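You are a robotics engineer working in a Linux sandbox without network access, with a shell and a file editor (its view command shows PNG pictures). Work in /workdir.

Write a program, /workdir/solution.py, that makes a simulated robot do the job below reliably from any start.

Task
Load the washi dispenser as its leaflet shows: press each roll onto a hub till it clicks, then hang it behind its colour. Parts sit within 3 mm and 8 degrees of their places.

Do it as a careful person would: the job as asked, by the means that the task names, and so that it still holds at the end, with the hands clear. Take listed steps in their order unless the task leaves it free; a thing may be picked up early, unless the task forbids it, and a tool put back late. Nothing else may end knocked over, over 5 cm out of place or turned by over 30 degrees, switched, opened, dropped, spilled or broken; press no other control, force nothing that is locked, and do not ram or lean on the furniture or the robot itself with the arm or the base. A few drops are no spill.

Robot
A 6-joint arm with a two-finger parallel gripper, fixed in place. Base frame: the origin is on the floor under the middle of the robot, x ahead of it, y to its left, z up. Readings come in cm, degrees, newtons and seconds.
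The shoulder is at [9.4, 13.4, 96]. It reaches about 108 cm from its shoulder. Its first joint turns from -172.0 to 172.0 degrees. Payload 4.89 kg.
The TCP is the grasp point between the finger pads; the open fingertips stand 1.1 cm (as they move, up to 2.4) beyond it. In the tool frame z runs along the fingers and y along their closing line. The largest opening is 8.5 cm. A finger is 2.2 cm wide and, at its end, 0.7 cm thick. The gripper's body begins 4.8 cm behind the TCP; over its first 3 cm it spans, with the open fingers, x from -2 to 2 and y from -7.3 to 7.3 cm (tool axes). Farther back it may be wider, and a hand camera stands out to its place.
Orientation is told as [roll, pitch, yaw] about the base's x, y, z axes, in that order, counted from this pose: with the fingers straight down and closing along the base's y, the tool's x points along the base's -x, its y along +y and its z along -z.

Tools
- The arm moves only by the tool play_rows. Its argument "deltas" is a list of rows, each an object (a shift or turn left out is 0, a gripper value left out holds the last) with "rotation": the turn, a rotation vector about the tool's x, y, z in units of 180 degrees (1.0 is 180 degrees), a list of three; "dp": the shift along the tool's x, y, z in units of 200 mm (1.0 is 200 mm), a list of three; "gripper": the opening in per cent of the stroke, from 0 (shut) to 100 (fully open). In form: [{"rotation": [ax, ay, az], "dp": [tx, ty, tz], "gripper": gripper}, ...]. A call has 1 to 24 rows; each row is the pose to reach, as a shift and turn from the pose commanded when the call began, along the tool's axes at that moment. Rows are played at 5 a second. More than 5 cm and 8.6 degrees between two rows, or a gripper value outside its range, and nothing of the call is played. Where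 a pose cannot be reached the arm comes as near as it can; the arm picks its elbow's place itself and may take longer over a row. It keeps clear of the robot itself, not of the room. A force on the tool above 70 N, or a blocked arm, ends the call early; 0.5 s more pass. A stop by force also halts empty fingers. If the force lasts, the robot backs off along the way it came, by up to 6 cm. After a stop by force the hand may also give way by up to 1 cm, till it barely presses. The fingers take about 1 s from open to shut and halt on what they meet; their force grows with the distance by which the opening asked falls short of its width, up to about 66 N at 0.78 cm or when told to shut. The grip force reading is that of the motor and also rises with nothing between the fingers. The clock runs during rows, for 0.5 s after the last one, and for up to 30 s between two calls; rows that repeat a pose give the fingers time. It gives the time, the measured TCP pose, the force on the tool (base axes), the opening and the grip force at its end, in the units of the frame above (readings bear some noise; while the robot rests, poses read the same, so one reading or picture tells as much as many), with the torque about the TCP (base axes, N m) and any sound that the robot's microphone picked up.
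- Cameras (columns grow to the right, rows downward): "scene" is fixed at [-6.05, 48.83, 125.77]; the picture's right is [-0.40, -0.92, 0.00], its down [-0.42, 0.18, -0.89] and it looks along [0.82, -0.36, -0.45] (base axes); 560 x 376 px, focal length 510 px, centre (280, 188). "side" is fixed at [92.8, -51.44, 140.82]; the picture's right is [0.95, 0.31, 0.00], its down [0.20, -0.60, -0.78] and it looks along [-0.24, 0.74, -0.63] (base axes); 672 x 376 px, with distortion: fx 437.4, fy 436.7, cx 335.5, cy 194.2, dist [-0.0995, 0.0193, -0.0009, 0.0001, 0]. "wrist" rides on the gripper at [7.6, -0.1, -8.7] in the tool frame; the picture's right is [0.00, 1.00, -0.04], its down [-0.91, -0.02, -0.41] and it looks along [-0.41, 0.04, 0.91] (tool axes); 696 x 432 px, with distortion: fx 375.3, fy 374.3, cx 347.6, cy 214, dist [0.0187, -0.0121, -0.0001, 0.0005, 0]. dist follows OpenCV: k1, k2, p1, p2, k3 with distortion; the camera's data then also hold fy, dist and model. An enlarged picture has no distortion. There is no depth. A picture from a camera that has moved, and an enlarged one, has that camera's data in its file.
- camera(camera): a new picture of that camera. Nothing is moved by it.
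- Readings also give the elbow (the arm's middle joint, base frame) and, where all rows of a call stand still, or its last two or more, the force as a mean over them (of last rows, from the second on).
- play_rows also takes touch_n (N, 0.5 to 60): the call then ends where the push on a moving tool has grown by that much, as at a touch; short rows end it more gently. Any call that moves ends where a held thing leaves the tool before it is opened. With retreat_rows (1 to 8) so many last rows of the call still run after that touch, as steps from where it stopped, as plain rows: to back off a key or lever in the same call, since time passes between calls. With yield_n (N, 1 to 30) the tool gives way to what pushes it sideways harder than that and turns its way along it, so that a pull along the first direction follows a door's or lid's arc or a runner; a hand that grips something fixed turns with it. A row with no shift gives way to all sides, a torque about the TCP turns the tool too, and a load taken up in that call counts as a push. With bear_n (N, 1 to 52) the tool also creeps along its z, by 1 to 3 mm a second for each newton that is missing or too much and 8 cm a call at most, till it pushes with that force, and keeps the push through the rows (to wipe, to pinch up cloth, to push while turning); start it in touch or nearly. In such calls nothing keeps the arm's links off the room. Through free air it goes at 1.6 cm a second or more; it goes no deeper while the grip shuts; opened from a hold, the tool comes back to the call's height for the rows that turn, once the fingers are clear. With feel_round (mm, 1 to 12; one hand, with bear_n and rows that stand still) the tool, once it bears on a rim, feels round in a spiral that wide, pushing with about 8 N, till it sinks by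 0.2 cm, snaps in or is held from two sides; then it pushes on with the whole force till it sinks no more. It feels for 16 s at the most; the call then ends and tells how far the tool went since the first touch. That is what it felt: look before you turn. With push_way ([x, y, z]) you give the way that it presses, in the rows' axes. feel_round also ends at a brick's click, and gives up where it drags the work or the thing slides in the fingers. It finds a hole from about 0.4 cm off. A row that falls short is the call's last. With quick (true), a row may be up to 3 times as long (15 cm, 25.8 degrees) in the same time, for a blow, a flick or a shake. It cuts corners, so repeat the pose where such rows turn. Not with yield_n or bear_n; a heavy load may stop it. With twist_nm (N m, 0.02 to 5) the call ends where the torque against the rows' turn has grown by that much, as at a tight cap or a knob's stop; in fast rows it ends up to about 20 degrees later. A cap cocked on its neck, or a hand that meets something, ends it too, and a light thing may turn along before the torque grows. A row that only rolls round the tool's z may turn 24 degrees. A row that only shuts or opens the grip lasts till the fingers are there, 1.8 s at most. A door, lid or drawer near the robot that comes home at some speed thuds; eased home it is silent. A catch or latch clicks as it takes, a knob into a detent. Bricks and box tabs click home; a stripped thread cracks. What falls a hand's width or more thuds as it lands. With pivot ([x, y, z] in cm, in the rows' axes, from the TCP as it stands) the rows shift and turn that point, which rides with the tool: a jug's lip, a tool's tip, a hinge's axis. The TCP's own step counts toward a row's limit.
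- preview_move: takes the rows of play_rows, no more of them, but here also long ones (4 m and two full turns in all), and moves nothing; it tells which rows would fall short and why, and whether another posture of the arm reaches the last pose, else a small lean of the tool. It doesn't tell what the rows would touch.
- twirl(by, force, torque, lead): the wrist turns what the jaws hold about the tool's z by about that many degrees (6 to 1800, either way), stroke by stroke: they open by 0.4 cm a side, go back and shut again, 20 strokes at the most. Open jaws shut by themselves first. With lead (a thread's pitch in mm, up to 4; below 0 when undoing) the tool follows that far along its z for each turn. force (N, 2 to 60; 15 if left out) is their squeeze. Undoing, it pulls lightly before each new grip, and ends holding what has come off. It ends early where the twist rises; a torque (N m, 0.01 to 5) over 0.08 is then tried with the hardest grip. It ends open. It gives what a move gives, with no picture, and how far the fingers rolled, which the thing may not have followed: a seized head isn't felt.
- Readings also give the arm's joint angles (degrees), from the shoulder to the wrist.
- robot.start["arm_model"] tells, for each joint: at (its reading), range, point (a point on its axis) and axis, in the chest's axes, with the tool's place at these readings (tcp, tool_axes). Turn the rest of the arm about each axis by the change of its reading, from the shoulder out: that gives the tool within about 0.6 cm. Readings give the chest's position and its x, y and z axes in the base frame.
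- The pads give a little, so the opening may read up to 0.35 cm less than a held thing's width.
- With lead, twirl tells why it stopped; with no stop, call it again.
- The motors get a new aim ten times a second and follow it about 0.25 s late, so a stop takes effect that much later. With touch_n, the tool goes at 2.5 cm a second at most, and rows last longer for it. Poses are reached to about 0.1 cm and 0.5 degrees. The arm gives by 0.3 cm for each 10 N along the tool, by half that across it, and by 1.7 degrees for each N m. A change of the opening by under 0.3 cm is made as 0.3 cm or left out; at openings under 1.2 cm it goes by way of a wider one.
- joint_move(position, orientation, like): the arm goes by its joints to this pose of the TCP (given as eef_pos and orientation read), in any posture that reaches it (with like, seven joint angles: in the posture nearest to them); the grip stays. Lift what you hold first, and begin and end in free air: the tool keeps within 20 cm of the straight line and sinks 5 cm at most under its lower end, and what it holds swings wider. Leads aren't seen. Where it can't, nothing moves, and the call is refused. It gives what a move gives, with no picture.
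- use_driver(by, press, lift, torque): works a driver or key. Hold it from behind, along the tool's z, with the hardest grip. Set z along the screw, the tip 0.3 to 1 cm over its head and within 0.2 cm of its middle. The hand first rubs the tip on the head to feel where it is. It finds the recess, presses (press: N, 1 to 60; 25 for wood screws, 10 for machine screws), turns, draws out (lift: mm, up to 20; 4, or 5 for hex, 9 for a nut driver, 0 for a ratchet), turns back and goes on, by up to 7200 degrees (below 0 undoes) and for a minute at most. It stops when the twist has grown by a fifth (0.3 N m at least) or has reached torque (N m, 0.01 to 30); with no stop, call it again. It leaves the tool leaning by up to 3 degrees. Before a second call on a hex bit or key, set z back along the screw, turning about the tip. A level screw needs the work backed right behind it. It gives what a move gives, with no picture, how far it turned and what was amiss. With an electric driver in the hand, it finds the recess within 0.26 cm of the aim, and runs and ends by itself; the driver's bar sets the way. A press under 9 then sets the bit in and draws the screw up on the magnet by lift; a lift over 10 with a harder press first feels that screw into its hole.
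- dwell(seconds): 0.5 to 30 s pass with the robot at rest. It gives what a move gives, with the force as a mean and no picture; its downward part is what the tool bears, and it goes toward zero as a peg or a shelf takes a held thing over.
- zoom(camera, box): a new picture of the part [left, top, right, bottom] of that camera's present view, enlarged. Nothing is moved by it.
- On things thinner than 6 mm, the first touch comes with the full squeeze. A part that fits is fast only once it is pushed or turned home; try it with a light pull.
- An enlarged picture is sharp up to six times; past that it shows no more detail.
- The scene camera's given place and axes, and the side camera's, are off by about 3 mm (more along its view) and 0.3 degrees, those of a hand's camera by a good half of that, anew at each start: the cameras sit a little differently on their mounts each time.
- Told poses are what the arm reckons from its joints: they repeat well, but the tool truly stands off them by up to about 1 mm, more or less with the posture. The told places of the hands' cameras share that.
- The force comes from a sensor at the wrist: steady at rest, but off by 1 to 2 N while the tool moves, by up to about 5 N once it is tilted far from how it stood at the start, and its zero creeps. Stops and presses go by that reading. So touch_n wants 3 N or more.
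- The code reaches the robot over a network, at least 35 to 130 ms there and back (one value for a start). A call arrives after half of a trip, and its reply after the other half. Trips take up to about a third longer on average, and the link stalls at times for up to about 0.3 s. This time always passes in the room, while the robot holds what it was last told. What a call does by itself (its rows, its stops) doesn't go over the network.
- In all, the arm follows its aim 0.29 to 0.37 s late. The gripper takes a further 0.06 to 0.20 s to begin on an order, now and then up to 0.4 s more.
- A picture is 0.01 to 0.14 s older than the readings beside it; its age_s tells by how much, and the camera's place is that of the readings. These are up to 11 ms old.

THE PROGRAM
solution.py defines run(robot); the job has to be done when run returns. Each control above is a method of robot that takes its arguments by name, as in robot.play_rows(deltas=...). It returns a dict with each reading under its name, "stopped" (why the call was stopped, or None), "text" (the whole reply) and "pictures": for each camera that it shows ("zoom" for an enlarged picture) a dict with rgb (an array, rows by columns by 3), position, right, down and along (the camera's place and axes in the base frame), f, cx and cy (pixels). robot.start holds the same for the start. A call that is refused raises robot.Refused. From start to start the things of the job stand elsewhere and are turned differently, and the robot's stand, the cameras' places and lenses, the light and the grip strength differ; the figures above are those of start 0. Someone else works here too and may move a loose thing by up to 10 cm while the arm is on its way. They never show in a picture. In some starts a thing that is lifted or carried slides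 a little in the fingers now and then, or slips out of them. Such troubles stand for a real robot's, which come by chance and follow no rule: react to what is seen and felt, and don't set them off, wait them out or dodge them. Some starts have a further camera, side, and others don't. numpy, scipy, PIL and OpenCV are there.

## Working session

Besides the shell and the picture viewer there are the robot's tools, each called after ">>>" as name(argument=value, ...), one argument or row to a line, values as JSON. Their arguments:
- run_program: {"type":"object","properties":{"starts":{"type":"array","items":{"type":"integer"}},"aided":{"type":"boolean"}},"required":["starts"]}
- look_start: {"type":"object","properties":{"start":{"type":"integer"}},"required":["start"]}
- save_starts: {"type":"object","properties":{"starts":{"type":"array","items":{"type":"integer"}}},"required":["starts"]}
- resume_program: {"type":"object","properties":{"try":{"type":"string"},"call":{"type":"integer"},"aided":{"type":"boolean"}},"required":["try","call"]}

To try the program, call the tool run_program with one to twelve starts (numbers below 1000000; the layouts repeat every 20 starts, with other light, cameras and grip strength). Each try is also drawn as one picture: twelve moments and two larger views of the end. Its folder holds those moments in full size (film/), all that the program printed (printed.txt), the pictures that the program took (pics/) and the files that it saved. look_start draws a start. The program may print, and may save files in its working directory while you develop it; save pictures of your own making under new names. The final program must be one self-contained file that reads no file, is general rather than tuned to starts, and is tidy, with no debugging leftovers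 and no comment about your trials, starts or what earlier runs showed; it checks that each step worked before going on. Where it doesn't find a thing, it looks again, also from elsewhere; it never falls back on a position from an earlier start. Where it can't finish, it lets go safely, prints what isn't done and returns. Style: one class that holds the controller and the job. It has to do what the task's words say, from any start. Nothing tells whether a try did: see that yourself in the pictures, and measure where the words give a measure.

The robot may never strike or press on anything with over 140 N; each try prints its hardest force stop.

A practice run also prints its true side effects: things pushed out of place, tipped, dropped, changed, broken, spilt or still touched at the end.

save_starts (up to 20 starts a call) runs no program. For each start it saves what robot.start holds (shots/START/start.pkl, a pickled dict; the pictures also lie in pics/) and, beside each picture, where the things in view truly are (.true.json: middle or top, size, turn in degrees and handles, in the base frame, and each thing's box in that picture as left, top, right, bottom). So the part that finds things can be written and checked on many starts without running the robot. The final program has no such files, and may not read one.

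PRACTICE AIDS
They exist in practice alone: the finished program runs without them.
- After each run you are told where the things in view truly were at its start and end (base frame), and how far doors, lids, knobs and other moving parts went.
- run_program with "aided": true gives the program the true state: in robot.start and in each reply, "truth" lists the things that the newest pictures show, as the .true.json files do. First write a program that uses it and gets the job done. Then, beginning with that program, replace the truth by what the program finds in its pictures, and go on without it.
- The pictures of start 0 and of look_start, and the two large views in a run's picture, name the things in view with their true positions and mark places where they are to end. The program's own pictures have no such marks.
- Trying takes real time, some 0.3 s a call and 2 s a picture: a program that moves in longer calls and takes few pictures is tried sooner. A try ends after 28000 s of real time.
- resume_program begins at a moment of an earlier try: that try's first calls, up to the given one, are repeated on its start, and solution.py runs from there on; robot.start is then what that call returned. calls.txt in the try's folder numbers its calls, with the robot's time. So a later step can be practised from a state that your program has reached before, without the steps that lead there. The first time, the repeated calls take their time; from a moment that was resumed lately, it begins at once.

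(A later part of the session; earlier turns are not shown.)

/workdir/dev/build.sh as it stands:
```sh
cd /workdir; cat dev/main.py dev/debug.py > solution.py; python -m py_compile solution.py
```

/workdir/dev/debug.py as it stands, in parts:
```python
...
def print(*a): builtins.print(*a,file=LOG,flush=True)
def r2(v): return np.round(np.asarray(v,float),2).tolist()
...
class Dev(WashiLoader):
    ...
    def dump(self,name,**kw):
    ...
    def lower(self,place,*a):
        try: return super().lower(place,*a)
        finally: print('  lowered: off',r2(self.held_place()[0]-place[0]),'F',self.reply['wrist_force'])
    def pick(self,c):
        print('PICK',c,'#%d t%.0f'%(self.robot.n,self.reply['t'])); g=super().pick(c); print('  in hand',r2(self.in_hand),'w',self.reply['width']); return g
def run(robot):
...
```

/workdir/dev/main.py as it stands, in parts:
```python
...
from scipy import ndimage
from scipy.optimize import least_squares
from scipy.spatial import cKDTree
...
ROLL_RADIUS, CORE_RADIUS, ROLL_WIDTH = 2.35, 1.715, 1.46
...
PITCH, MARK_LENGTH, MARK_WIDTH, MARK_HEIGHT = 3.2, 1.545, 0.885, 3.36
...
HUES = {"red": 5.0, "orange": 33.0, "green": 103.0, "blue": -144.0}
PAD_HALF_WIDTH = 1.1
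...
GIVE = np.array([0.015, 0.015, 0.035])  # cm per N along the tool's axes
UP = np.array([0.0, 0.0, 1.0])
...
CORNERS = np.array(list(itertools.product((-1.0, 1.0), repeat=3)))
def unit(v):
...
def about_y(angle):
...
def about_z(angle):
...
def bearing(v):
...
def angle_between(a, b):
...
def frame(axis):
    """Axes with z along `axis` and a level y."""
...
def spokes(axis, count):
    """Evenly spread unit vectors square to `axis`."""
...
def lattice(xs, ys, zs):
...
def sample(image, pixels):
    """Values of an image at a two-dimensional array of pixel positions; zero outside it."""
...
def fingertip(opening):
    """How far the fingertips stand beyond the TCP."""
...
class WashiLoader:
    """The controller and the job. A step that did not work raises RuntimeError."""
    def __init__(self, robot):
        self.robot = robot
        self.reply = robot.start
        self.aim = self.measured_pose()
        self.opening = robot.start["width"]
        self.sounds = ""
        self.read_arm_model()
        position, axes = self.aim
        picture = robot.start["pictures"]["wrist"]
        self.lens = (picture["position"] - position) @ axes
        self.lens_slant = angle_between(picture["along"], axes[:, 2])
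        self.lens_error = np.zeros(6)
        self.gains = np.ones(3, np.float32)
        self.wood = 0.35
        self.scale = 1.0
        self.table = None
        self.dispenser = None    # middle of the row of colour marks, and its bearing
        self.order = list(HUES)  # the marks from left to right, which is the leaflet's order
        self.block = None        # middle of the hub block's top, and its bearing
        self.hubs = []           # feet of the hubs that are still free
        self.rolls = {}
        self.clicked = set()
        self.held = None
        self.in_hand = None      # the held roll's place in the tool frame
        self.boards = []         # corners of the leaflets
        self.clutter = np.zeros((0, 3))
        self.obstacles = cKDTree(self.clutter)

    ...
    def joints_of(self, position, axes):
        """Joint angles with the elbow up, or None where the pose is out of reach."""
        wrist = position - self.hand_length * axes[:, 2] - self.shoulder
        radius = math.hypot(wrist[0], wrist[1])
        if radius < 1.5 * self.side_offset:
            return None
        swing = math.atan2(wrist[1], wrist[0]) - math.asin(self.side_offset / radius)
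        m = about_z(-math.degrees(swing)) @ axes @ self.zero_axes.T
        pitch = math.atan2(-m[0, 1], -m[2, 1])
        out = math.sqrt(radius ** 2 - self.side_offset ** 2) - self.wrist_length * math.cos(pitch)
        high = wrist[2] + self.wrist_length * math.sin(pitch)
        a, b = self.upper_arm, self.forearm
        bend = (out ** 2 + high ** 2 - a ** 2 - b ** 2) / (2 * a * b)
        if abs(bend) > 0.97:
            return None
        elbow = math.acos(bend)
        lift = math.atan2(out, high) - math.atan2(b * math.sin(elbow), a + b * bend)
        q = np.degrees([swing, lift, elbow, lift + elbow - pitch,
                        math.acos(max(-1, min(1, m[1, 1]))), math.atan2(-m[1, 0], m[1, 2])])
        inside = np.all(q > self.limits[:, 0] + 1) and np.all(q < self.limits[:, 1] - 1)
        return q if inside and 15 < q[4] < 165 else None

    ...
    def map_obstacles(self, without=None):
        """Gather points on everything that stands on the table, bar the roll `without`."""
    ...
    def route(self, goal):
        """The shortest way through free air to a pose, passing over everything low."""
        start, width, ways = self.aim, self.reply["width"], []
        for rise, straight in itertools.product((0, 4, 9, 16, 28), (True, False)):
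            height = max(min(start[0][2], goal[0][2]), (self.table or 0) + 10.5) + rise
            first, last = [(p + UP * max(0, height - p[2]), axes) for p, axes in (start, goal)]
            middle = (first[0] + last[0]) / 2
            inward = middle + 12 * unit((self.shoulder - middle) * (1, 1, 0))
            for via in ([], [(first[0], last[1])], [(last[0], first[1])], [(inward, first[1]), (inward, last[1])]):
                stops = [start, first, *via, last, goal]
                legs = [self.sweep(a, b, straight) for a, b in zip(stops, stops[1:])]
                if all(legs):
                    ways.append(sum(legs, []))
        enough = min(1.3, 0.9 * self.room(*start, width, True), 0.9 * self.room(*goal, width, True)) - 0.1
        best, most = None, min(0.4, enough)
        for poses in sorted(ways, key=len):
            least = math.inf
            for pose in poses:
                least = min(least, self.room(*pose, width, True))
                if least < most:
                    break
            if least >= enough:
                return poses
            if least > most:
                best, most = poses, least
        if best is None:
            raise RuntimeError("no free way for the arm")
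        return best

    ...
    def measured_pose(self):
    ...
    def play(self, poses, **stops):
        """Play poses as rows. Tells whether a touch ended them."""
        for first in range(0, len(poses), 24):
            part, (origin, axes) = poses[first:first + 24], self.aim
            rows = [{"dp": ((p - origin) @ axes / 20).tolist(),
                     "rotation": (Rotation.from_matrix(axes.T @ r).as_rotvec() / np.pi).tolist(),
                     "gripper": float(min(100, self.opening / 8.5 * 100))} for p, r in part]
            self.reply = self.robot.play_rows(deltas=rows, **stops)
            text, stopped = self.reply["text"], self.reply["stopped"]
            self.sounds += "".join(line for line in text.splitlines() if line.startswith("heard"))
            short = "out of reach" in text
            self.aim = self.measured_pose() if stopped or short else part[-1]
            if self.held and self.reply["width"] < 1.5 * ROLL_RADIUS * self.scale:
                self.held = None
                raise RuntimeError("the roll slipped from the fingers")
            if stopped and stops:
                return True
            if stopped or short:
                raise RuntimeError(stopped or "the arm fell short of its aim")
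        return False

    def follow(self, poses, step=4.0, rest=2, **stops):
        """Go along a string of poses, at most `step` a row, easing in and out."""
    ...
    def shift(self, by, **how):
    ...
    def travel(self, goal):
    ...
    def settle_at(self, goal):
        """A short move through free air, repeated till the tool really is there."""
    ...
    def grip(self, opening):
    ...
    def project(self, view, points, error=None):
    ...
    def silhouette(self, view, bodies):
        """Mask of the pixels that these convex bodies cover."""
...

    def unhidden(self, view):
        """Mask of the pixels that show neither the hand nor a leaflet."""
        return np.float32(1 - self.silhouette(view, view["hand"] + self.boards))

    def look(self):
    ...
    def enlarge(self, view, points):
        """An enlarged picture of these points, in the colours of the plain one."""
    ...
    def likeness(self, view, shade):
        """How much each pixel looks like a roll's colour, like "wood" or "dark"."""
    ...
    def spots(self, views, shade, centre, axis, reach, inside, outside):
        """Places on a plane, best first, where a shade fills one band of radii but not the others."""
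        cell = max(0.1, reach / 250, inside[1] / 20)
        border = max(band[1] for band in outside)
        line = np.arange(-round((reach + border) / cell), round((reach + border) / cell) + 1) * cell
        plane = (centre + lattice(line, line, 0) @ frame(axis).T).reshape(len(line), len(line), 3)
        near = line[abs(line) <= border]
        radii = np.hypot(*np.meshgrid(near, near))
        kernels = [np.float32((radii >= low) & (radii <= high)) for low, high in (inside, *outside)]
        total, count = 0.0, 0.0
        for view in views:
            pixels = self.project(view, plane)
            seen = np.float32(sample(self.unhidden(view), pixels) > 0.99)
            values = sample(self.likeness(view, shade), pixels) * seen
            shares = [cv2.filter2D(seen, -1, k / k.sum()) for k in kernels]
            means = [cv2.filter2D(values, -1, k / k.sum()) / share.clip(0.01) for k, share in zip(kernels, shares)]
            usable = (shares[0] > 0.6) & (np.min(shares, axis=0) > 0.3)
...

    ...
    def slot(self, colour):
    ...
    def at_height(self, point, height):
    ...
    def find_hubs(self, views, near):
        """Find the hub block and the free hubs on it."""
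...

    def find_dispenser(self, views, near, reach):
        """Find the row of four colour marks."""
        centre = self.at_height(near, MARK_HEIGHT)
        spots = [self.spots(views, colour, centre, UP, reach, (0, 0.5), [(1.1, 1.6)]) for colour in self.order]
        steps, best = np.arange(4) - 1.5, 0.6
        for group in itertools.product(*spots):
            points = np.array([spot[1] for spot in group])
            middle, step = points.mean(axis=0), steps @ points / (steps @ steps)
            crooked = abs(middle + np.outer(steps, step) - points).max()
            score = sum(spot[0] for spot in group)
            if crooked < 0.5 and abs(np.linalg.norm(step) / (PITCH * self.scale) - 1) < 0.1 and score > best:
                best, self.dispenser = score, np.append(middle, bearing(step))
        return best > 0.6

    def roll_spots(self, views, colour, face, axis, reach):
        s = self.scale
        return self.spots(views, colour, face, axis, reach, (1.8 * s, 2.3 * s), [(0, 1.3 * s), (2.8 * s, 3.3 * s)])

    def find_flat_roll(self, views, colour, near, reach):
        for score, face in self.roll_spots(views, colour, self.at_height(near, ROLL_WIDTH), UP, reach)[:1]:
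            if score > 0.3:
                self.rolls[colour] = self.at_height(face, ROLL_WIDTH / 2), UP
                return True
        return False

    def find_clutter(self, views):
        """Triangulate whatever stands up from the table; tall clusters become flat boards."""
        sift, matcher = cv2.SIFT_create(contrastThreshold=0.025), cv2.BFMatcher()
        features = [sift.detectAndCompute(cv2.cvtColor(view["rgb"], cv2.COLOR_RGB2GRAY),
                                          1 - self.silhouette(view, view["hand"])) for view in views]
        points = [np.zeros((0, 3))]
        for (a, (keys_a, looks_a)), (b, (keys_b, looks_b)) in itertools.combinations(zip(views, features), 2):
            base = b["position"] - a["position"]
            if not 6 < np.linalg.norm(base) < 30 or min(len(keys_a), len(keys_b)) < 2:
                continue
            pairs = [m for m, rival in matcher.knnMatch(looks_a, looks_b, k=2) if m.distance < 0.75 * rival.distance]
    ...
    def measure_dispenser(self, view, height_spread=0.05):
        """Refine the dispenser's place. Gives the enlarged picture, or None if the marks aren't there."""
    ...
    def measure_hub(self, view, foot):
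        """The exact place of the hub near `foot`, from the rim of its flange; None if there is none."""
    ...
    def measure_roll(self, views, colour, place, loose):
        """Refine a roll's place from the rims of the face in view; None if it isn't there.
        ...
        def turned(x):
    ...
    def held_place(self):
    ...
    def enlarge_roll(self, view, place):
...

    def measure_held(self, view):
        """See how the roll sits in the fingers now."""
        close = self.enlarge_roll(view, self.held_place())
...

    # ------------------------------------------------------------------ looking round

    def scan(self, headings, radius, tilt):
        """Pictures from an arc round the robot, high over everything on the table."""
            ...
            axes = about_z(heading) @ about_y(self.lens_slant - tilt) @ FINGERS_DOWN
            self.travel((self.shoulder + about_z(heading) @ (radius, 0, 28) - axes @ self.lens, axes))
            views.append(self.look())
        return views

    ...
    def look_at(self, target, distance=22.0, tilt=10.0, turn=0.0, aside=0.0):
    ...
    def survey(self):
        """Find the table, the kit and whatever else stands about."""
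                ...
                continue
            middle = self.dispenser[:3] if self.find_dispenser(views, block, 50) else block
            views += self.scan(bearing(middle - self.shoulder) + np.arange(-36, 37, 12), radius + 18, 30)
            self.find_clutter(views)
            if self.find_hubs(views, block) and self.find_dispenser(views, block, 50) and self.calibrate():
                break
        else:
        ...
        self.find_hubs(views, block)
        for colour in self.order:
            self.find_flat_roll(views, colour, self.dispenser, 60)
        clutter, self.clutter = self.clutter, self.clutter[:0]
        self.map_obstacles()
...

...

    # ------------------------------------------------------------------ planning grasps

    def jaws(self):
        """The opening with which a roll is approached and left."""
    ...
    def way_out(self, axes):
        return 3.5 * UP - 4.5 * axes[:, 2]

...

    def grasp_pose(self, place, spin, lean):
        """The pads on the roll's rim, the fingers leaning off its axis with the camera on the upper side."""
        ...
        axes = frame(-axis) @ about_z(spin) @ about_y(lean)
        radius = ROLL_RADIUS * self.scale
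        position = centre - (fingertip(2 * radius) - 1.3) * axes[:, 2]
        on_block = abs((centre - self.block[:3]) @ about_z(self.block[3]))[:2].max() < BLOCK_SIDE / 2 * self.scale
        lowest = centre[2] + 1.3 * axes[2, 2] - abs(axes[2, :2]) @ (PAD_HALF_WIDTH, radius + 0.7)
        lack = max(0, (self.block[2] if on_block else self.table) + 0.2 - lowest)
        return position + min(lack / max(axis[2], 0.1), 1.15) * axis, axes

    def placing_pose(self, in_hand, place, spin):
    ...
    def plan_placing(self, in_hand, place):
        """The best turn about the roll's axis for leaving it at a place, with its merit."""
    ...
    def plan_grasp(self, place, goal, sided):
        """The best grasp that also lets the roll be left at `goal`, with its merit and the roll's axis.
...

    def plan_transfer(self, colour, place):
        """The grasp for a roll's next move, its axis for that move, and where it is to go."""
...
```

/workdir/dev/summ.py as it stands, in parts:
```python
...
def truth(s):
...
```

View /workdir/dev/a.png

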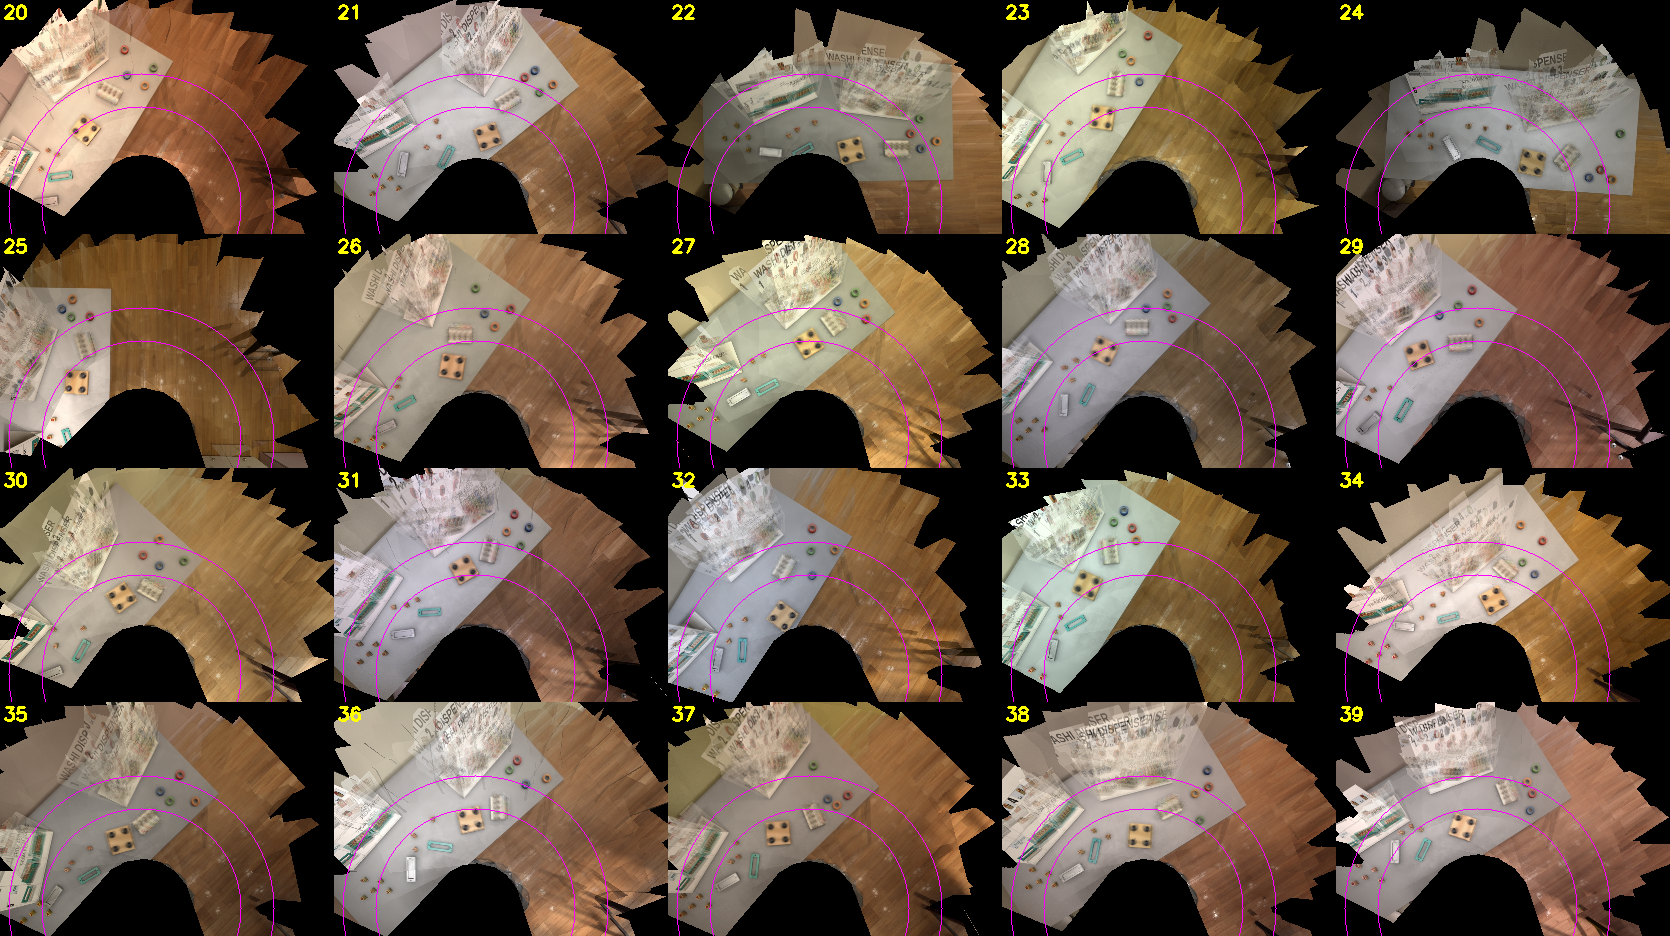

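```bash
cd /workdir
python - <<'EOF'
s=open('dev/main.py').read()
def rep(a,b,n=1):
    global s
    assert s.count(a)>=1,a
    s=s.replace(a,b)
rep("from scipy.optimize import least_squares","from scipy.optimize import least_squares, minimize")
rep('''        return q if inside and 15 < q[4] < 165 else None''','''        off_mast = q[0] > -102 and a * math.sin(lift) * math.cos(swing - math.radians(40)) > -10
        return q if inside and off_mast and 15 < q[4] < 165 else None''')
rep('''        self.clicked = set()
''','''        self.lost = set()        # rolls that have to be looked for
        self.clicked = set()
''')
rep('''                if all(legs):
                    ways.append(sum(legs, []))
''','''                if all(legs):
                    strays = self.held is not None and (len(via) > 1 or not straight)
                    ways.append((sum(map(len, legs)) + 40 * strays, sum(legs, [])))
''')
rep("for poses in sorted(ways, key=len):","for _, poses in sorted(ways, key=lambda way: way[0]):")
rep('''            if self.held and self.reply["width"] < 1.5 * ROLL_RADIUS * self.scale:
                self.held = None
''','''            if self.held and self.reply["width"] < 1.6 * ROLL_RADIUS * self.scale:
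                self.rolls[self.held] = self.at_height(self.aim[0], ROLL_WIDTH / 2), UP
                self.held = None
''')
rep('''    def unhidden(self, view):
        """Mask of the pixels that show neither the hand nor a leaflet."""
        return np.float32(1 - self.silhouette(view, view["hand"] + self.boards))
''','''    def unhidden(self, view, also=()):
        """Mask of the pixels that show neither the hand nor these other bodies."""
        return np.float32(1 - self.silhouette(view, [*view["hand"], *also]))
''')
rep('''seen = np.float32(sample(self.unhidden(view), pixels) > 0.99)''','''seen = np.float32(sample(self.unhidden(view, self.boards if reach > 3 else ()), pixels) > 0.99)''')
a=s.index('    def find_dispenser('); b=s.index('    def roll_spots(')
s=s[:a]+'''    def find_dispenser(self, views, near, reach):
        """Find the row of four colour marks, and the order of the colours."""
        centre = self.at_height(near, MARK_HEIGHT)
        spots = [[(score, point, colour) for score, point in self.spots(views, colour, centre, UP, reach, (0, 0.5), [(1.1, 1.6)])]
                 for colour in HUES]
        steps, best = np.arange(4) - 1.5, (0.6,)
        for group in itertools.product(*spots):
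            group = sorted(group, key=lambda spot, way=group[1][1] - group[0][1]: spot[1] @ way)
            scores, points, colours = zip(*group)
            middle, step = np.mean(points, axis=0), steps @ points / (steps @ steps)
            crooked = abs(middle + np.outer(steps, step) - points).max()
            if crooked < 0.5 and abs(np.linalg.norm(step) / (PITCH * self.scale) - 1) < 0.1 and sum(scores) > best[0]:
                best = (sum(scores), middle, step, list(colours))
        if len(best) == 1:
            return False
        _, middle, step, colours = best
        if not self.order:
            self.order = colours[::max((1, -1), key=lambda way: self.ribbing(views, middle, way * step))]
        if self.order not in (colours, colours[::-1]):
            return False
        self.dispenser = np.append(middle, bearing(step if self.order == colours else -step))
        return True

    def ribbing(self, views, middle, step):
        """How strongly the pictures show the edges of uprights behind marks that are `step` apart."""
        grid = lattice(np.linspace(-2, 2, 81), np.linspace(1.2, 2.1, 10), 0)[:, :2].reshape(10, 81, 2)
        patch, strengths = middle + grid @ np.array([step, np.cross(UP, step)]), [0.0]
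        for view in views:
            pixels = self.project(view, patch)
            if sample(self.unhidden(view), pixels).min() > 0.99:
                edges = abs(np.diff(sample(self.likeness(view, "dark"), pixels).mean(axis=0)))
                strengths.append(edges.reshape(4, -1).sum(axis=1).min())
        return np.percentile(strengths, 70)

'''+s[b:]
rep('''        self.order = list(HUES)  # the marks''','''        self.order = []          # the marks''')
a=s.index('    def measure_held('); b=s.index('    # ------------------------------------------------------------------ looking round')
s=s[:a]+'''    def shows_dome(self, view, place):
        """Whether the face in view shows the pale card core with a dark hub in it."""
        (centre, axis), s = place, self.scale
        face = centre + s * ROLL_WIDTH / 2 * np.sign((view["position"] - centre) @ axis) * axis
        radii = np.arange(0.5, 1.85, 0.04)
        rings = face + s * radii[:, None, None] * spokes(axis, 36)
        light = sample(np.float32(view["rgb"]), self.project(view, rings)).min(axis=2) + 5
        self.ratio = np.median(light[radii > 1.45].max(axis=0)) / np.percentile(light[radii < 1.35], 70)
        return self.ratio > 1.8

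    def measure_held(self, view):
        """See how the roll sits in the fingers now. Gives the enlarged picture."""
        position, axes = self.measured_pose()
        centre, _ = self.held_place()
        close = self.enlarge_roll(view, self.held_place())
        for turn in (0, -20, 20, -40, 40):
            place = self.measure_roll([close], self.held, (centre, axes @ about_y(turn) @ self.in_hand[1]), loose=True)
            if place is not None:
                self.in_hand = (place[0] - position) @ axes, place[1] @ axes
                return close
        raise RuntimeError("can't make out the roll in the fingers")

    def fit_body(self, views, colour, centre, axes):
        """The place at which a whole roll best covers its colour in the views; None if it covers too little."""
        maps = []
        for view in views:
            size = 2 * int(0.25 * view["f"] / np.linalg.norm(view["position"] - centre)) + 1
            filled = cv2.morphologyEx(self.likeness(view, colour), cv2.MORPH_CLOSE, np.ones((size, size)))
            maps.append(cv2.GaussianBlur((filled - 0.4) * self.unhidden(view), (0, 0), size / 5))
        ring, wall = spokes(UP, 36), ROLL_RADIUS - CORE_RADIUS
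        bands = [(ROLL_RADIUS, height * ROLL_WIDTH / 8, ring, ROLL_WIDTH / 4) for height in (-3, -1, 1, 3)]
        bands += [(CORE_RADIUS + share * wall, side * ROLL_WIDTH / 2, np.tile(side * UP, (36, 1)), wall / 2)
                  for side in (1, -1) for share in (0.25, 0.75)]
        shape = self.scale * np.vstack([radius * ring + height * UP for radius, height, _, _ in bands])
        normals = np.vstack([band[2] for band in bands])
        areas = np.repeat([radius * width for radius, _, _, width in bands], 36)

        def uncovered(x, mean=False):
            turn = frame(unit(x[3:])).T
            points, total, area = x[:3] + shape @ turn, 0.0, 0.0
            for view, values in zip(views, maps):
                shown = areas * (normals @ turn * unit(view["position"] - points)).sum(axis=1).clip(0)
                total, area = total - shown @ sample(values, self.project(view, points[None]))[0], area + shown.sum()
            return total / area if mean else total + (np.linalg.norm(x[3:]) - 2) ** 2

        starts = sorted((np.append(centre, 2 * axis) for axis in axes), key=uncovered)[:5]
        fits = [minimize(uncovered, x, method="Nelder-Mead",
                         options={"initial_simplex": x + 0.6 * np.eye(7, 6), "xatol": 0.02, "fatol": 0.1}) for x in starts]
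        x = min(fits, key=lambda fit: fit.fun).x
        self.cover = -uncovered(x, mean=True)
        return (x[:3], unit(x[3:])) if self.cover > 0.25 else None

'''+s[b:]
rep('''            self.travel((self.shoulder + about_z(heading) @ (radius, 0, 28) - axes @ self.lens, axes))
            views.append(self.look())
''','''            position = self.shoulder + about_z(heading) @ (radius, 0, 28) - axes @ self.lens
            if self.joints_of(position, axes) is not None:
                self.travel((position, axes))
                views.append(self.look())
''')
rep('''        for colour in self.order:
            self.find_flat_roll(views, colour, self.dispenser, 60)
''','''        self.lost = {colour for colour in self.order if not self.find_flat_roll(views, colour, self.dispenser, 60)}
''')
rep('''    # ------------------------------------------------------------------ planning grasps
''','''    def inspect_roll(self, colour, near):
        """Look at a spot from three sides, and find how the roll lies there; None if it doesn't."""
        views = [self.enlarge(self.look_at(near, 22, 32, turn), near + 3.4 * CORNERS) for turn in (-120, 0, 120)]
        place = self.fit_body(views, colour, near, [UP, *spokes(UP, 24)[:12], *unit(UP + 0.6 * spokes(UP, 8))])
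        if place is None:
            return None
        centre, axis = place
        slants = np.array([unit(view["position"] - centre) @ axis for view in views])
        frontal = np.argmax(abs(slants))
        side = np.sign(slants[frontal])
        facing = [views[i] for i in np.argsort(-side * slants) if side * slants[i] > 0.4 or i == frontal]
        flanged = colour in self.clicked and not self.shows_dome(views[frontal], place)
        place = centre, (-side if flanged else side) * axis
        return self.measure_roll(facing, colour, place, loose=True) or place

    def search_roll(self, colour):
        """Find a roll again: round its last place first, then over the whole table."""
        last = self.rolls.get(colour, [self.dispenser[:3]])[0]
        self.grip(8.5)
        for reach in (20, 60):
            if reach == 20:
                views = [self.look_at(last, 36, 5, turn, aside) for turn, aside in ((0, -9), (0, 9), (90, 0))]
            else:
                headings = bearing(last - self.shoulder) + np.arange(-45, 46, 15)
                views = self.scan(headings, 40, 15) + self.scan(headings, 60, 25)
            blobs = [spot for height in (1.2, 2.6, 4.2, 6.0) for spot in
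                     self.spots(views, colour, self.at_height(last, height), UP, reach, (0, 2.3), [(3.3, 4.0)])]
            tried = []
            for _, point in sorted(blobs, key=lambda spot: -spot[0]):
                if len(tried) < 3 and all(np.linalg.norm((point - other)[:2]) > 4 for other in tried):
                    tried.append(point)
                    place = self.inspect_roll(colour, point)
                    if place is not None:
                        self.rolls[colour] = place
                        self.lost.discard(colour)
                        return
        raise RuntimeError("the roll is nowhere to be seen")

    def search_kit(self):
        """Find the hubs and the dispenser again."""
        views = [self.look_at(self.block[:3], 40, 5, turn) for turn in (-60, 60)]
        self.find_hubs(views, self.block)
        views = [self.look_at(self.dispenser[:3], 40, 5, turn) for turn in (60, -60)]
        if self.find_dispenser(views, self.dispenser, 20):
            across = (self.dispenser[3] - bearing(self.dispenser[:3] - self.shoulder)) % 180 - 90
            self.measure_dispenser(self.look_at(self.dispenser[:3], 24, 5, across))

    def check_hung(self, colours):
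        """Look over the dispenser from its front and its back; rolls that aren't in their slots count as lost."""
        middle = np.mean([self.slot(colour)[0] for colour in colours], axis=0)
        across = (self.dispenser[3] - bearing(middle - self.shoulder)) % 180 - 90
        views = [self.look_at(middle, 22, tilt, across) for tilt in (-15, 30)]
        if self.find_dispenser(views, self.dispenser, 15):
            self.measure_dispenser(views[-1])
        for colour in colours:
            centre, axis = self.slot(colour)
            place = self.fit_body(views, colour, centre, [axis * np.sign(axis @ self.rolls[colour][1])])
            self.rolls[colour] = place or self.rolls[colour]
            if place is None or not self.in_slot(colour):
                self.lost.add(colour)

    # ------------------------------------------------------------------ planning grasps
''')
rep('''        return 3.5 * UP - 4.5 * axes[:, 2]''','''        return axes @ (3.5 * axes[2, 0], 0, 3.5 * axes[2, 2] - 4.5)''')
a=s.index('    def plan_transfer(')
s=s[:a]+'''    def best_hub(self):
        """The free hub that leaves most room for taking a roll off it from the side."""
        if not self.hubs:
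            raise RuntimeError("no free hub")
        return max(self.hubs, key=lambda foot: sum(max(0, self.merit(self.grasp_pose(self.seat(foot), spin, 65)))
                                                   for spin in range(0, 360, 10)))

    def plan_pick(self, colour):
        """The grasp for a roll's next move, and the roll's axis for that move.

        Where the hand can't hang it as the leaflet shows, it hangs it the other way round first:
        from there it can be taken from above and turned.
        """
        if colour in self.clicked:
            centre, axis = self.slot(colour)
            goals = [((centre, axis), 0)] + [((centre, -axis), 0.55)] * (not self.in_slot(colour))
        else:
            goals = [(self.seat(self.best_hub()), 0)]
        plans = [(self.plan_grasp(self.rolls[colour], goal, colour in self.clicked), cost) for goal, cost in goals]
        (_, pose, axis), _ = max(plans, key=lambda plan: plan[0][0] - plan[1])
        if pose is None:
            raise RuntimeError("no free grasp")
        return pose, axis

    # ------------------------------------------------------------------ handling rolls

    def pick(self, colour, just_seen):
        self.map_obstacles(without=colour)
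        centre = self.rolls[colour][0]
        (position, axes), axis = self.plan_pick(colour)
        self.map_obstacles()
        self.opening = self.jaws()
        self.travel((position + self.way_out(axes), axes))
        place = self.measure_roll([self.look()], colour, (centre, axis), loose=False)
        if place is None and not just_seen:
            raise RuntimeError("the roll isn't where it was")
        self.rolls[colour] = place = place or (centre, axis)
        position = position + place[0] - centre
        self.settle_at((position + 0.8 * self.way_out(axes), axes))
        if self.follow([(position, axes)], step=0.4, touch_n=6):
            self.let_go()
            raise RuntimeError("the fingers met something")
        self.grip(0)
        if abs(self.reply["width"] - 2 * ROLL_RADIUS * self.scale) > 0.35:
            self.let_go()
            raise RuntimeError("the fingers didn't close on the roll")
        position, axes = self.measured_pose()
        self.held, self.in_hand = colour, ((place[0] - position) @ axes * (1, 0, 1), unit(place[1] @ axes * (1, 0, 1)))
        self.shift(4 * UP, step=0.8, rest=0)

    def lower(self, place, spin, height):
        """Lower the held roll straight down. Gives how far above the place it came to rest."""
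        position, axes = self.placing_pose(self.in_hand, place, spin)
        self.settle_at((position + height * UP, axes))
        for force in (4, 7, 10, 13):
            self.shift(-(height + 0.45) * UP, step=0.25, touch_n=force)
            height = self.aim[0][2] - position[2]
            if height < 0.3:
                break
        return height

    def let_go(self):
        self.held = None
        self.grip(self.jaws())
        self.shift(self.way_out(self.aim[1]), step=1.0, rest=0)

    def put_back(self):
        """Set the held roll down where it was taken up."""
        centre, axis = self.rolls[self.held]
        self.map_obstacles()
        _, spin = self.plan_placing(self.in_hand, (centre + UP, axis))
        self.travel(self.placing_pose(self.in_hand, (centre + 6 * UP, axis), spin))
        self.lower((centre, axis), spin, 4.5)
        self.let_go()

    def push_home(self, force):
        """Push down, harder step by step up to about this force, until the hub clicks."""
        start, axes = self.aim
        for _ in range(round(force / 5)):
            if "snap" in self.sounds or self.reply["wrist_force"][2] > force - 5:
                break
            self.play([(self.aim[0] - 6 * axes @ (GIVE * axes[2]), axes)])
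        self.follow([(start, axes)], step=0.6, rest=0)

    def note_click(self, colour):
        if "snap" in self.sounds:
            self.clicked.add(colour)
            self.hubs = [foot for foot in self.hubs if foot is not self.hub_under(colour)]

    def hub_under(self, colour):
        """The foot of the free hub that a roll has been put over, if any."""
        return next((foot for foot in self.hubs if np.linalg.norm((self.rolls[colour][0] - foot)[:2]) < 0.6), None)

    def press(self, colour):
        """Put the held roll over a hub and press it home."""
        self.map_obstacles()
        foot = self.best_hub()
        _, spin = self.plan_placing(self.in_hand, self.seat(foot + UP))
        position, axes = self.placing_pose(self.in_hand, self.seat(foot + UP), spin)
        self.travel((position - 11 * axes[:, 2], axes))
        view = self.look()
        self.measure_held(view)
        exact = self.measure_hub(view, foot)
        if exact is None:
            raise RuntimeError("the hub isn't where it was")
        foot[:] = exact
        self.sounds = ""
        if self.lower(self.seat(foot), spin, 3.0) > 1.3:
            self.shift(3 * UP, step=1.0)
            raise RuntimeError("the roll didn't go over the hub")
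        position, axes = self.placing_pose(self.in_hand, self.seat(foot), spin)
        if self.lowest_corner(position, axes) > foot[2]:
            self.push_home(36)
        self.rolls[colour] = self.seat(foot)
        self.let_go()
        self.note_click(colour)

    def press_with_fingertips(self, colour):
        """Press home a roll that lies over its hub."""
        self.map_obstacles(without=colour)
        self.opening = 2 * CORE_RADIUS * self.scale
        on_face = np.array([0, 0, fingertip(self.opening) + ROLL_WIDTH / 2 * self.scale]), -UP
        seat = self.seat(self.hub_under(colour))
        position, axes = self.placing_pose(on_face, seat, self.plan_placing(on_face, seat)[1])
        self.travel((position + 4 * UP, axes))
        self.settle_at((position + 2.5 * UP, axes))
        self.sounds = ""
        if not self.shift(-3 * UP, step=0.25, touch_n=5):
            raise RuntimeError("the roll isn't on its hub")
        self.push_home(60)
        self.shift(5 * UP, step=1.5)
        self.rolls[colour] = seat
        self.note_click(colour)
        if colour not in self.clicked:
            self.pick(colour, just_seen=True)

    def hang(self, colour):
        """Hang the held roll behind its colour."""
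        self.map_obstacles()
        centre, axis = self.slot(colour)
        side = 1 if self.plan_placing(self.in_hand, (centre, axis))[0] > 0.4 else -1
        merit, spin = self.plan_placing(self.in_hand, (centre, side * axis))
        if merit < 0.1:
            self.put_back()
            raise RuntimeError("no room to hang the roll as it is held")
        self.travel(self.placing_pose(self.in_hand, (centre + 6.5 * UP, side * axis), spin))
        view = self.look()
        close = self.measure_held(view)
        if self.in_hand[1] @ (self.lens - self.in_hand[0]) > 0 and not self.shows_dome(close, self.held_place()):
            self.clicked.discard(colour)
            raise RuntimeError("the hub didn't come with the roll")
        if self.measure_dispenser(view) is None:
            raise RuntimeError("the dispenser isn't where it was")
        centre, axis = self.slot(colour)
        place = centre + 0.05 * side * axis, side * axis
        if self.merit(self.placing_pose(self.in_hand, place, spin)) < 0.1:
            raise RuntimeError("the roll has turned in the fingers")
        if abs(self.lower(place, spin, 4.2)) > 0.35:
            self.shift(5 * UP, step=0.8)
            raise RuntimeError("the hub didn't come to rest in its notches")
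        self.rolls[colour] = place
        self.let_go()
        self.check_hung([colour])

    # ------------------------------------------------------------------ the job

    def in_slot(self, colour):
        (centre, axis), (wanted, along) = self.rolls[colour], self.slot(colour)
        return np.linalg.norm(centre - wanted) < 0.3 and abs(axis @ along) > math.cos(math.radians(8))

    def is_done(self, colour):
        return (colour in self.clicked - self.lost and colour != self.held
                and self.in_slot(colour) and self.rolls[colour][1] @ self.slot(colour)[1] > 0)

    def advance(self, colour):
        """Take the next step with a roll, from wherever it is."""
        just_seen = colour in self.lost
        if just_seen:
            self.search_roll(colour)
        if self.is_done(colour):
            return
        if self.held:
            (self.hang if colour in self.clicked else self.press)(colour)
        elif colour not in self.clicked and self.hub_under(colour) is not None:
            self.press_with_fingertips(colour)
        else:
            self.pick(colour, just_seen)

    def load(self, colour):
        for _ in range(24):
            if self.is_done(colour):
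                return
            try:
                self.advance(colour)
            except RuntimeError as trouble:
                print(f"{colour}: {trouble}")
                if self.held:
                    self.search_kit()
                else:
                    self.lost.add(colour)

    def run(self):
        self.survey()
        for colour in self.order:
            self.load(colour)
        self.check_hung(self.order)
        print("not done:", [colour for colour in self.order if not self.is_done(colour)])


def run(robot):
    WashiLoader(robot).run()
'''
rep('''        lowest = centre[2] + 1.3 * axes[2, 2] - abs(axes[2, :2]) @ (PAD_HALF_WIDTH, radius + 0.7)
        lack = max(0, (self.block[2] if on_block else self.table) + 0.2 - lowest)
''','''        lack = max(0, (self.block[2] if on_block else self.table) + 0.2 - self.lowest_corner(position, axes))
''')
rep('''        radius = ROLL_RADIUS * self.scale
        position = centre - (fingertip(2 * radius) - 1.3) * axes[:, 2]
''','''        position = centre - (fingertip(2 * ROLL_RADIUS * self.scale) - 1.3) * axes[:, 2]
''')
rep('''    def grasp_pose(''','''    def lowest_corner(self, position, axes):
        """The height of the fingertips' lowest corner, when they hold a roll."""
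        radius = ROLL_RADIUS * self.scale
        return position[2] + fingertip(2 * radius) * axes[2, 2] - abs(axes[2, :2]) @ (PAD_HALF_WIDTH, radius + 0.7)

    def grasp_pose(''')
open('dev/main.py','w').write(s)

s=open('dev/debug.py').read()
rep('''    def pick(self,c):''','''    def fit_body(self,views,colour,centre,axes):
        d=self.dump('body',views=views,colour=colour,centre=centre,axes=axes); p=super().fit_body(views,colour,centre,axes)
        t=self.robot.truth.get(colour+' washi roll',{})
        print(' ',d,'body',colour,'%.2f'%self.cover,p and (r2(p),'d',r2(p[0]-centre),'%.1f'%angle_between(p[1],axes[0])),'true',t.get('centre'),t.get('tilt')); return p
    def shows_dome(self,*a):
        r=super().shows_dome(*a); print('  dome %.2f'%self.ratio); return r
    def pick(self,c,*a,**k):''')
rep("g=super().pick(c);","g=super().pick(c,*a,**k);")
rep("finally: print('  lowered","finally: self.held and print('  lowered")
open('dev/debug.py','w').write(s)
EOF
cat > dev/t7.py <<'EOF'
import sys; sys.path.insert(0,'dev')
from t1 import *
for f in sorted(glob.glob('runs/*/survey.pkl'))[int(sys.argv[1])::2]:
    w,d=load(f); V=d['views'][:7]; o,T=pickle.load(open('dev/w%s.pkl'%f[14:16],'rb'))
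    w.gains,w.wood,w.table,w.scale=o.gains,o.wood,o.table+.6,o.scale
    ok=w.find_dispenser(V,o.block,50)
    if ok:
        st=about_z(w.dispenser[3])[:,0]*PITCH*w.scale
        print(f[14:16],w.order,round(w.dispenser[3]-o.dispenser[3]),'%.2f %.2f'%(w.ribbing(V,w.dispenser[:3],st),w.ribbing(V,w.dispenser[:3],-st)))
    else: print(f,'none')
EOF
export OMP_NUM_THREADS=1; (python dev/t7.py 0 > dev/o1 2>&1 & python dev/t7.py 1 > dev/o2 2>&1; wait); sort dev/o1 dev/o2; sh dev/build.sh
```

```text
20 ['red', 'orange', 'green', 'blue'] 66 0.26 0.03
21 ['red', 'orange', 'green', 'blue'] 0 0.71 0.02
22 ['red', 'orange', 'green', 'blue'] 1 0.80 0.03
23 ['red', 'orange', 'green', 'blue'] 0 0.61 0.02
24 ['red', 'orange', 'green', 'blue'] 0 0.89 0.03
25 ['red', 'orange', 'green', 'blue'] 0 0.94 0.02
26 ['red', 'orange', 'green', 'blue'] -1 0.30 0.02
27 ['red', 'orange', 'green', 'blue'] 0 0.45 0.01
28 ['red', 'orange', 'green', 'blue'] 1 0.44 0.04
29 ['red', 'orange', 'green', 'blue'] 43 0.50 0.02
30 ['red', 'orange', 'green', 'blue'] -1 0.48 0.02
31 ['red', 'orange', 'green', 'blue'] -1 0.73 0.03
32 ['red', 'orange', 'green', 'blue'] -21 0.68 0.02
33 ['red', 'orange', 'green', 'blue'] 0 0.40 0.01
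34 ['red', 'orange', 'green', 'blue'] -1 0.34 0.02
35 ['red', 'orange', 'green', 'blue'] -1 0.73 0.03
36 ['red', 'orange', 'green', 'blue'] 0 0.84 0.02
37 ['red', 'orange', 'green', 'blue'] 0 0.77 0.04
38 ['red', 'orange', 'green', 'blue'] -193 0.74 0.03
39 ['red', 'orange', 'green', 'blue'] -91 0.58 0.03
```

```bash
cd /workdir && cat > dev/ed.py <<'EOF'
class Ed:
    def __init__(s,f='dev/main.py'): s.f=f; s.s=open(f).read()
    def rep(s,a,b):
        assert s.s.count(a)==1,(s.s.count(a),a)
        s.s=s.s.replace(a,b)
    def between(s,a,b,new):
        i=s.s.index(a); j=s.s.index(b,i); s.s=s.s[:i]+new+s.s[j:]
    def save(s): open(s.f,'w').write(s.s)
EOF
python - <<'EOF'
import sys; sys.path.insert(0,'dev')
from ed import Ed
e=Ed()
e.rep('''            middle = self.dispenser[:3] if self.find_dispenser(views, block, 50) else block
            views += self.scan(bearing(middle - self.shoulder) + np.arange(-36, 37, 12), radius + 18, 30)
            self.find_clutter(views)
''','''            views += self.scan(bearing(block - self.shoulder) + np.arange(-52, 53, 13), radius + 18, 30)
            self.find_clutter(views)
            self.order = []
''')
e.save()
EOF
cat > dev/rep.py <<'EOF'
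import sys,glob,re
for f in sorted(glob.glob(f'runs/{sys.argv[1]}*/log.txt')):
    L=open(f).read().splitlines(); print('==',f[5:-8],[l[:110] for l in L if l.startswith('calib') and not re.match(r'calib True (1.0|0.9)',l)] or '')
    for i,l in enumerate(L):
        m=re.search(r'(roll \w+ (loose)?|hub|disp) ([01]\.\d+)',l); sl=re.search(r"loose.*'d', \[(.*?)\], '(.*?)'",l)
        odd=(m and float(m.group(3))<0.75) or (sl and (max(abs(float(v)) for v in sl.group(1).split(','))>0.25 or float(sl.group(2))>3))
        if odd or re.match(r'(red|orange|green|blue):|.*Error|[Nn]ot done.*\w.*[a-z]\b.*(red|orange|green|blue)|DROP',l) or 'thud' in l or 'reach' in l: print('  ',i,l[:190].strip())
EOF
sh dev/build.sh; rm -rf runs/010*
```

```text
(no output)
```

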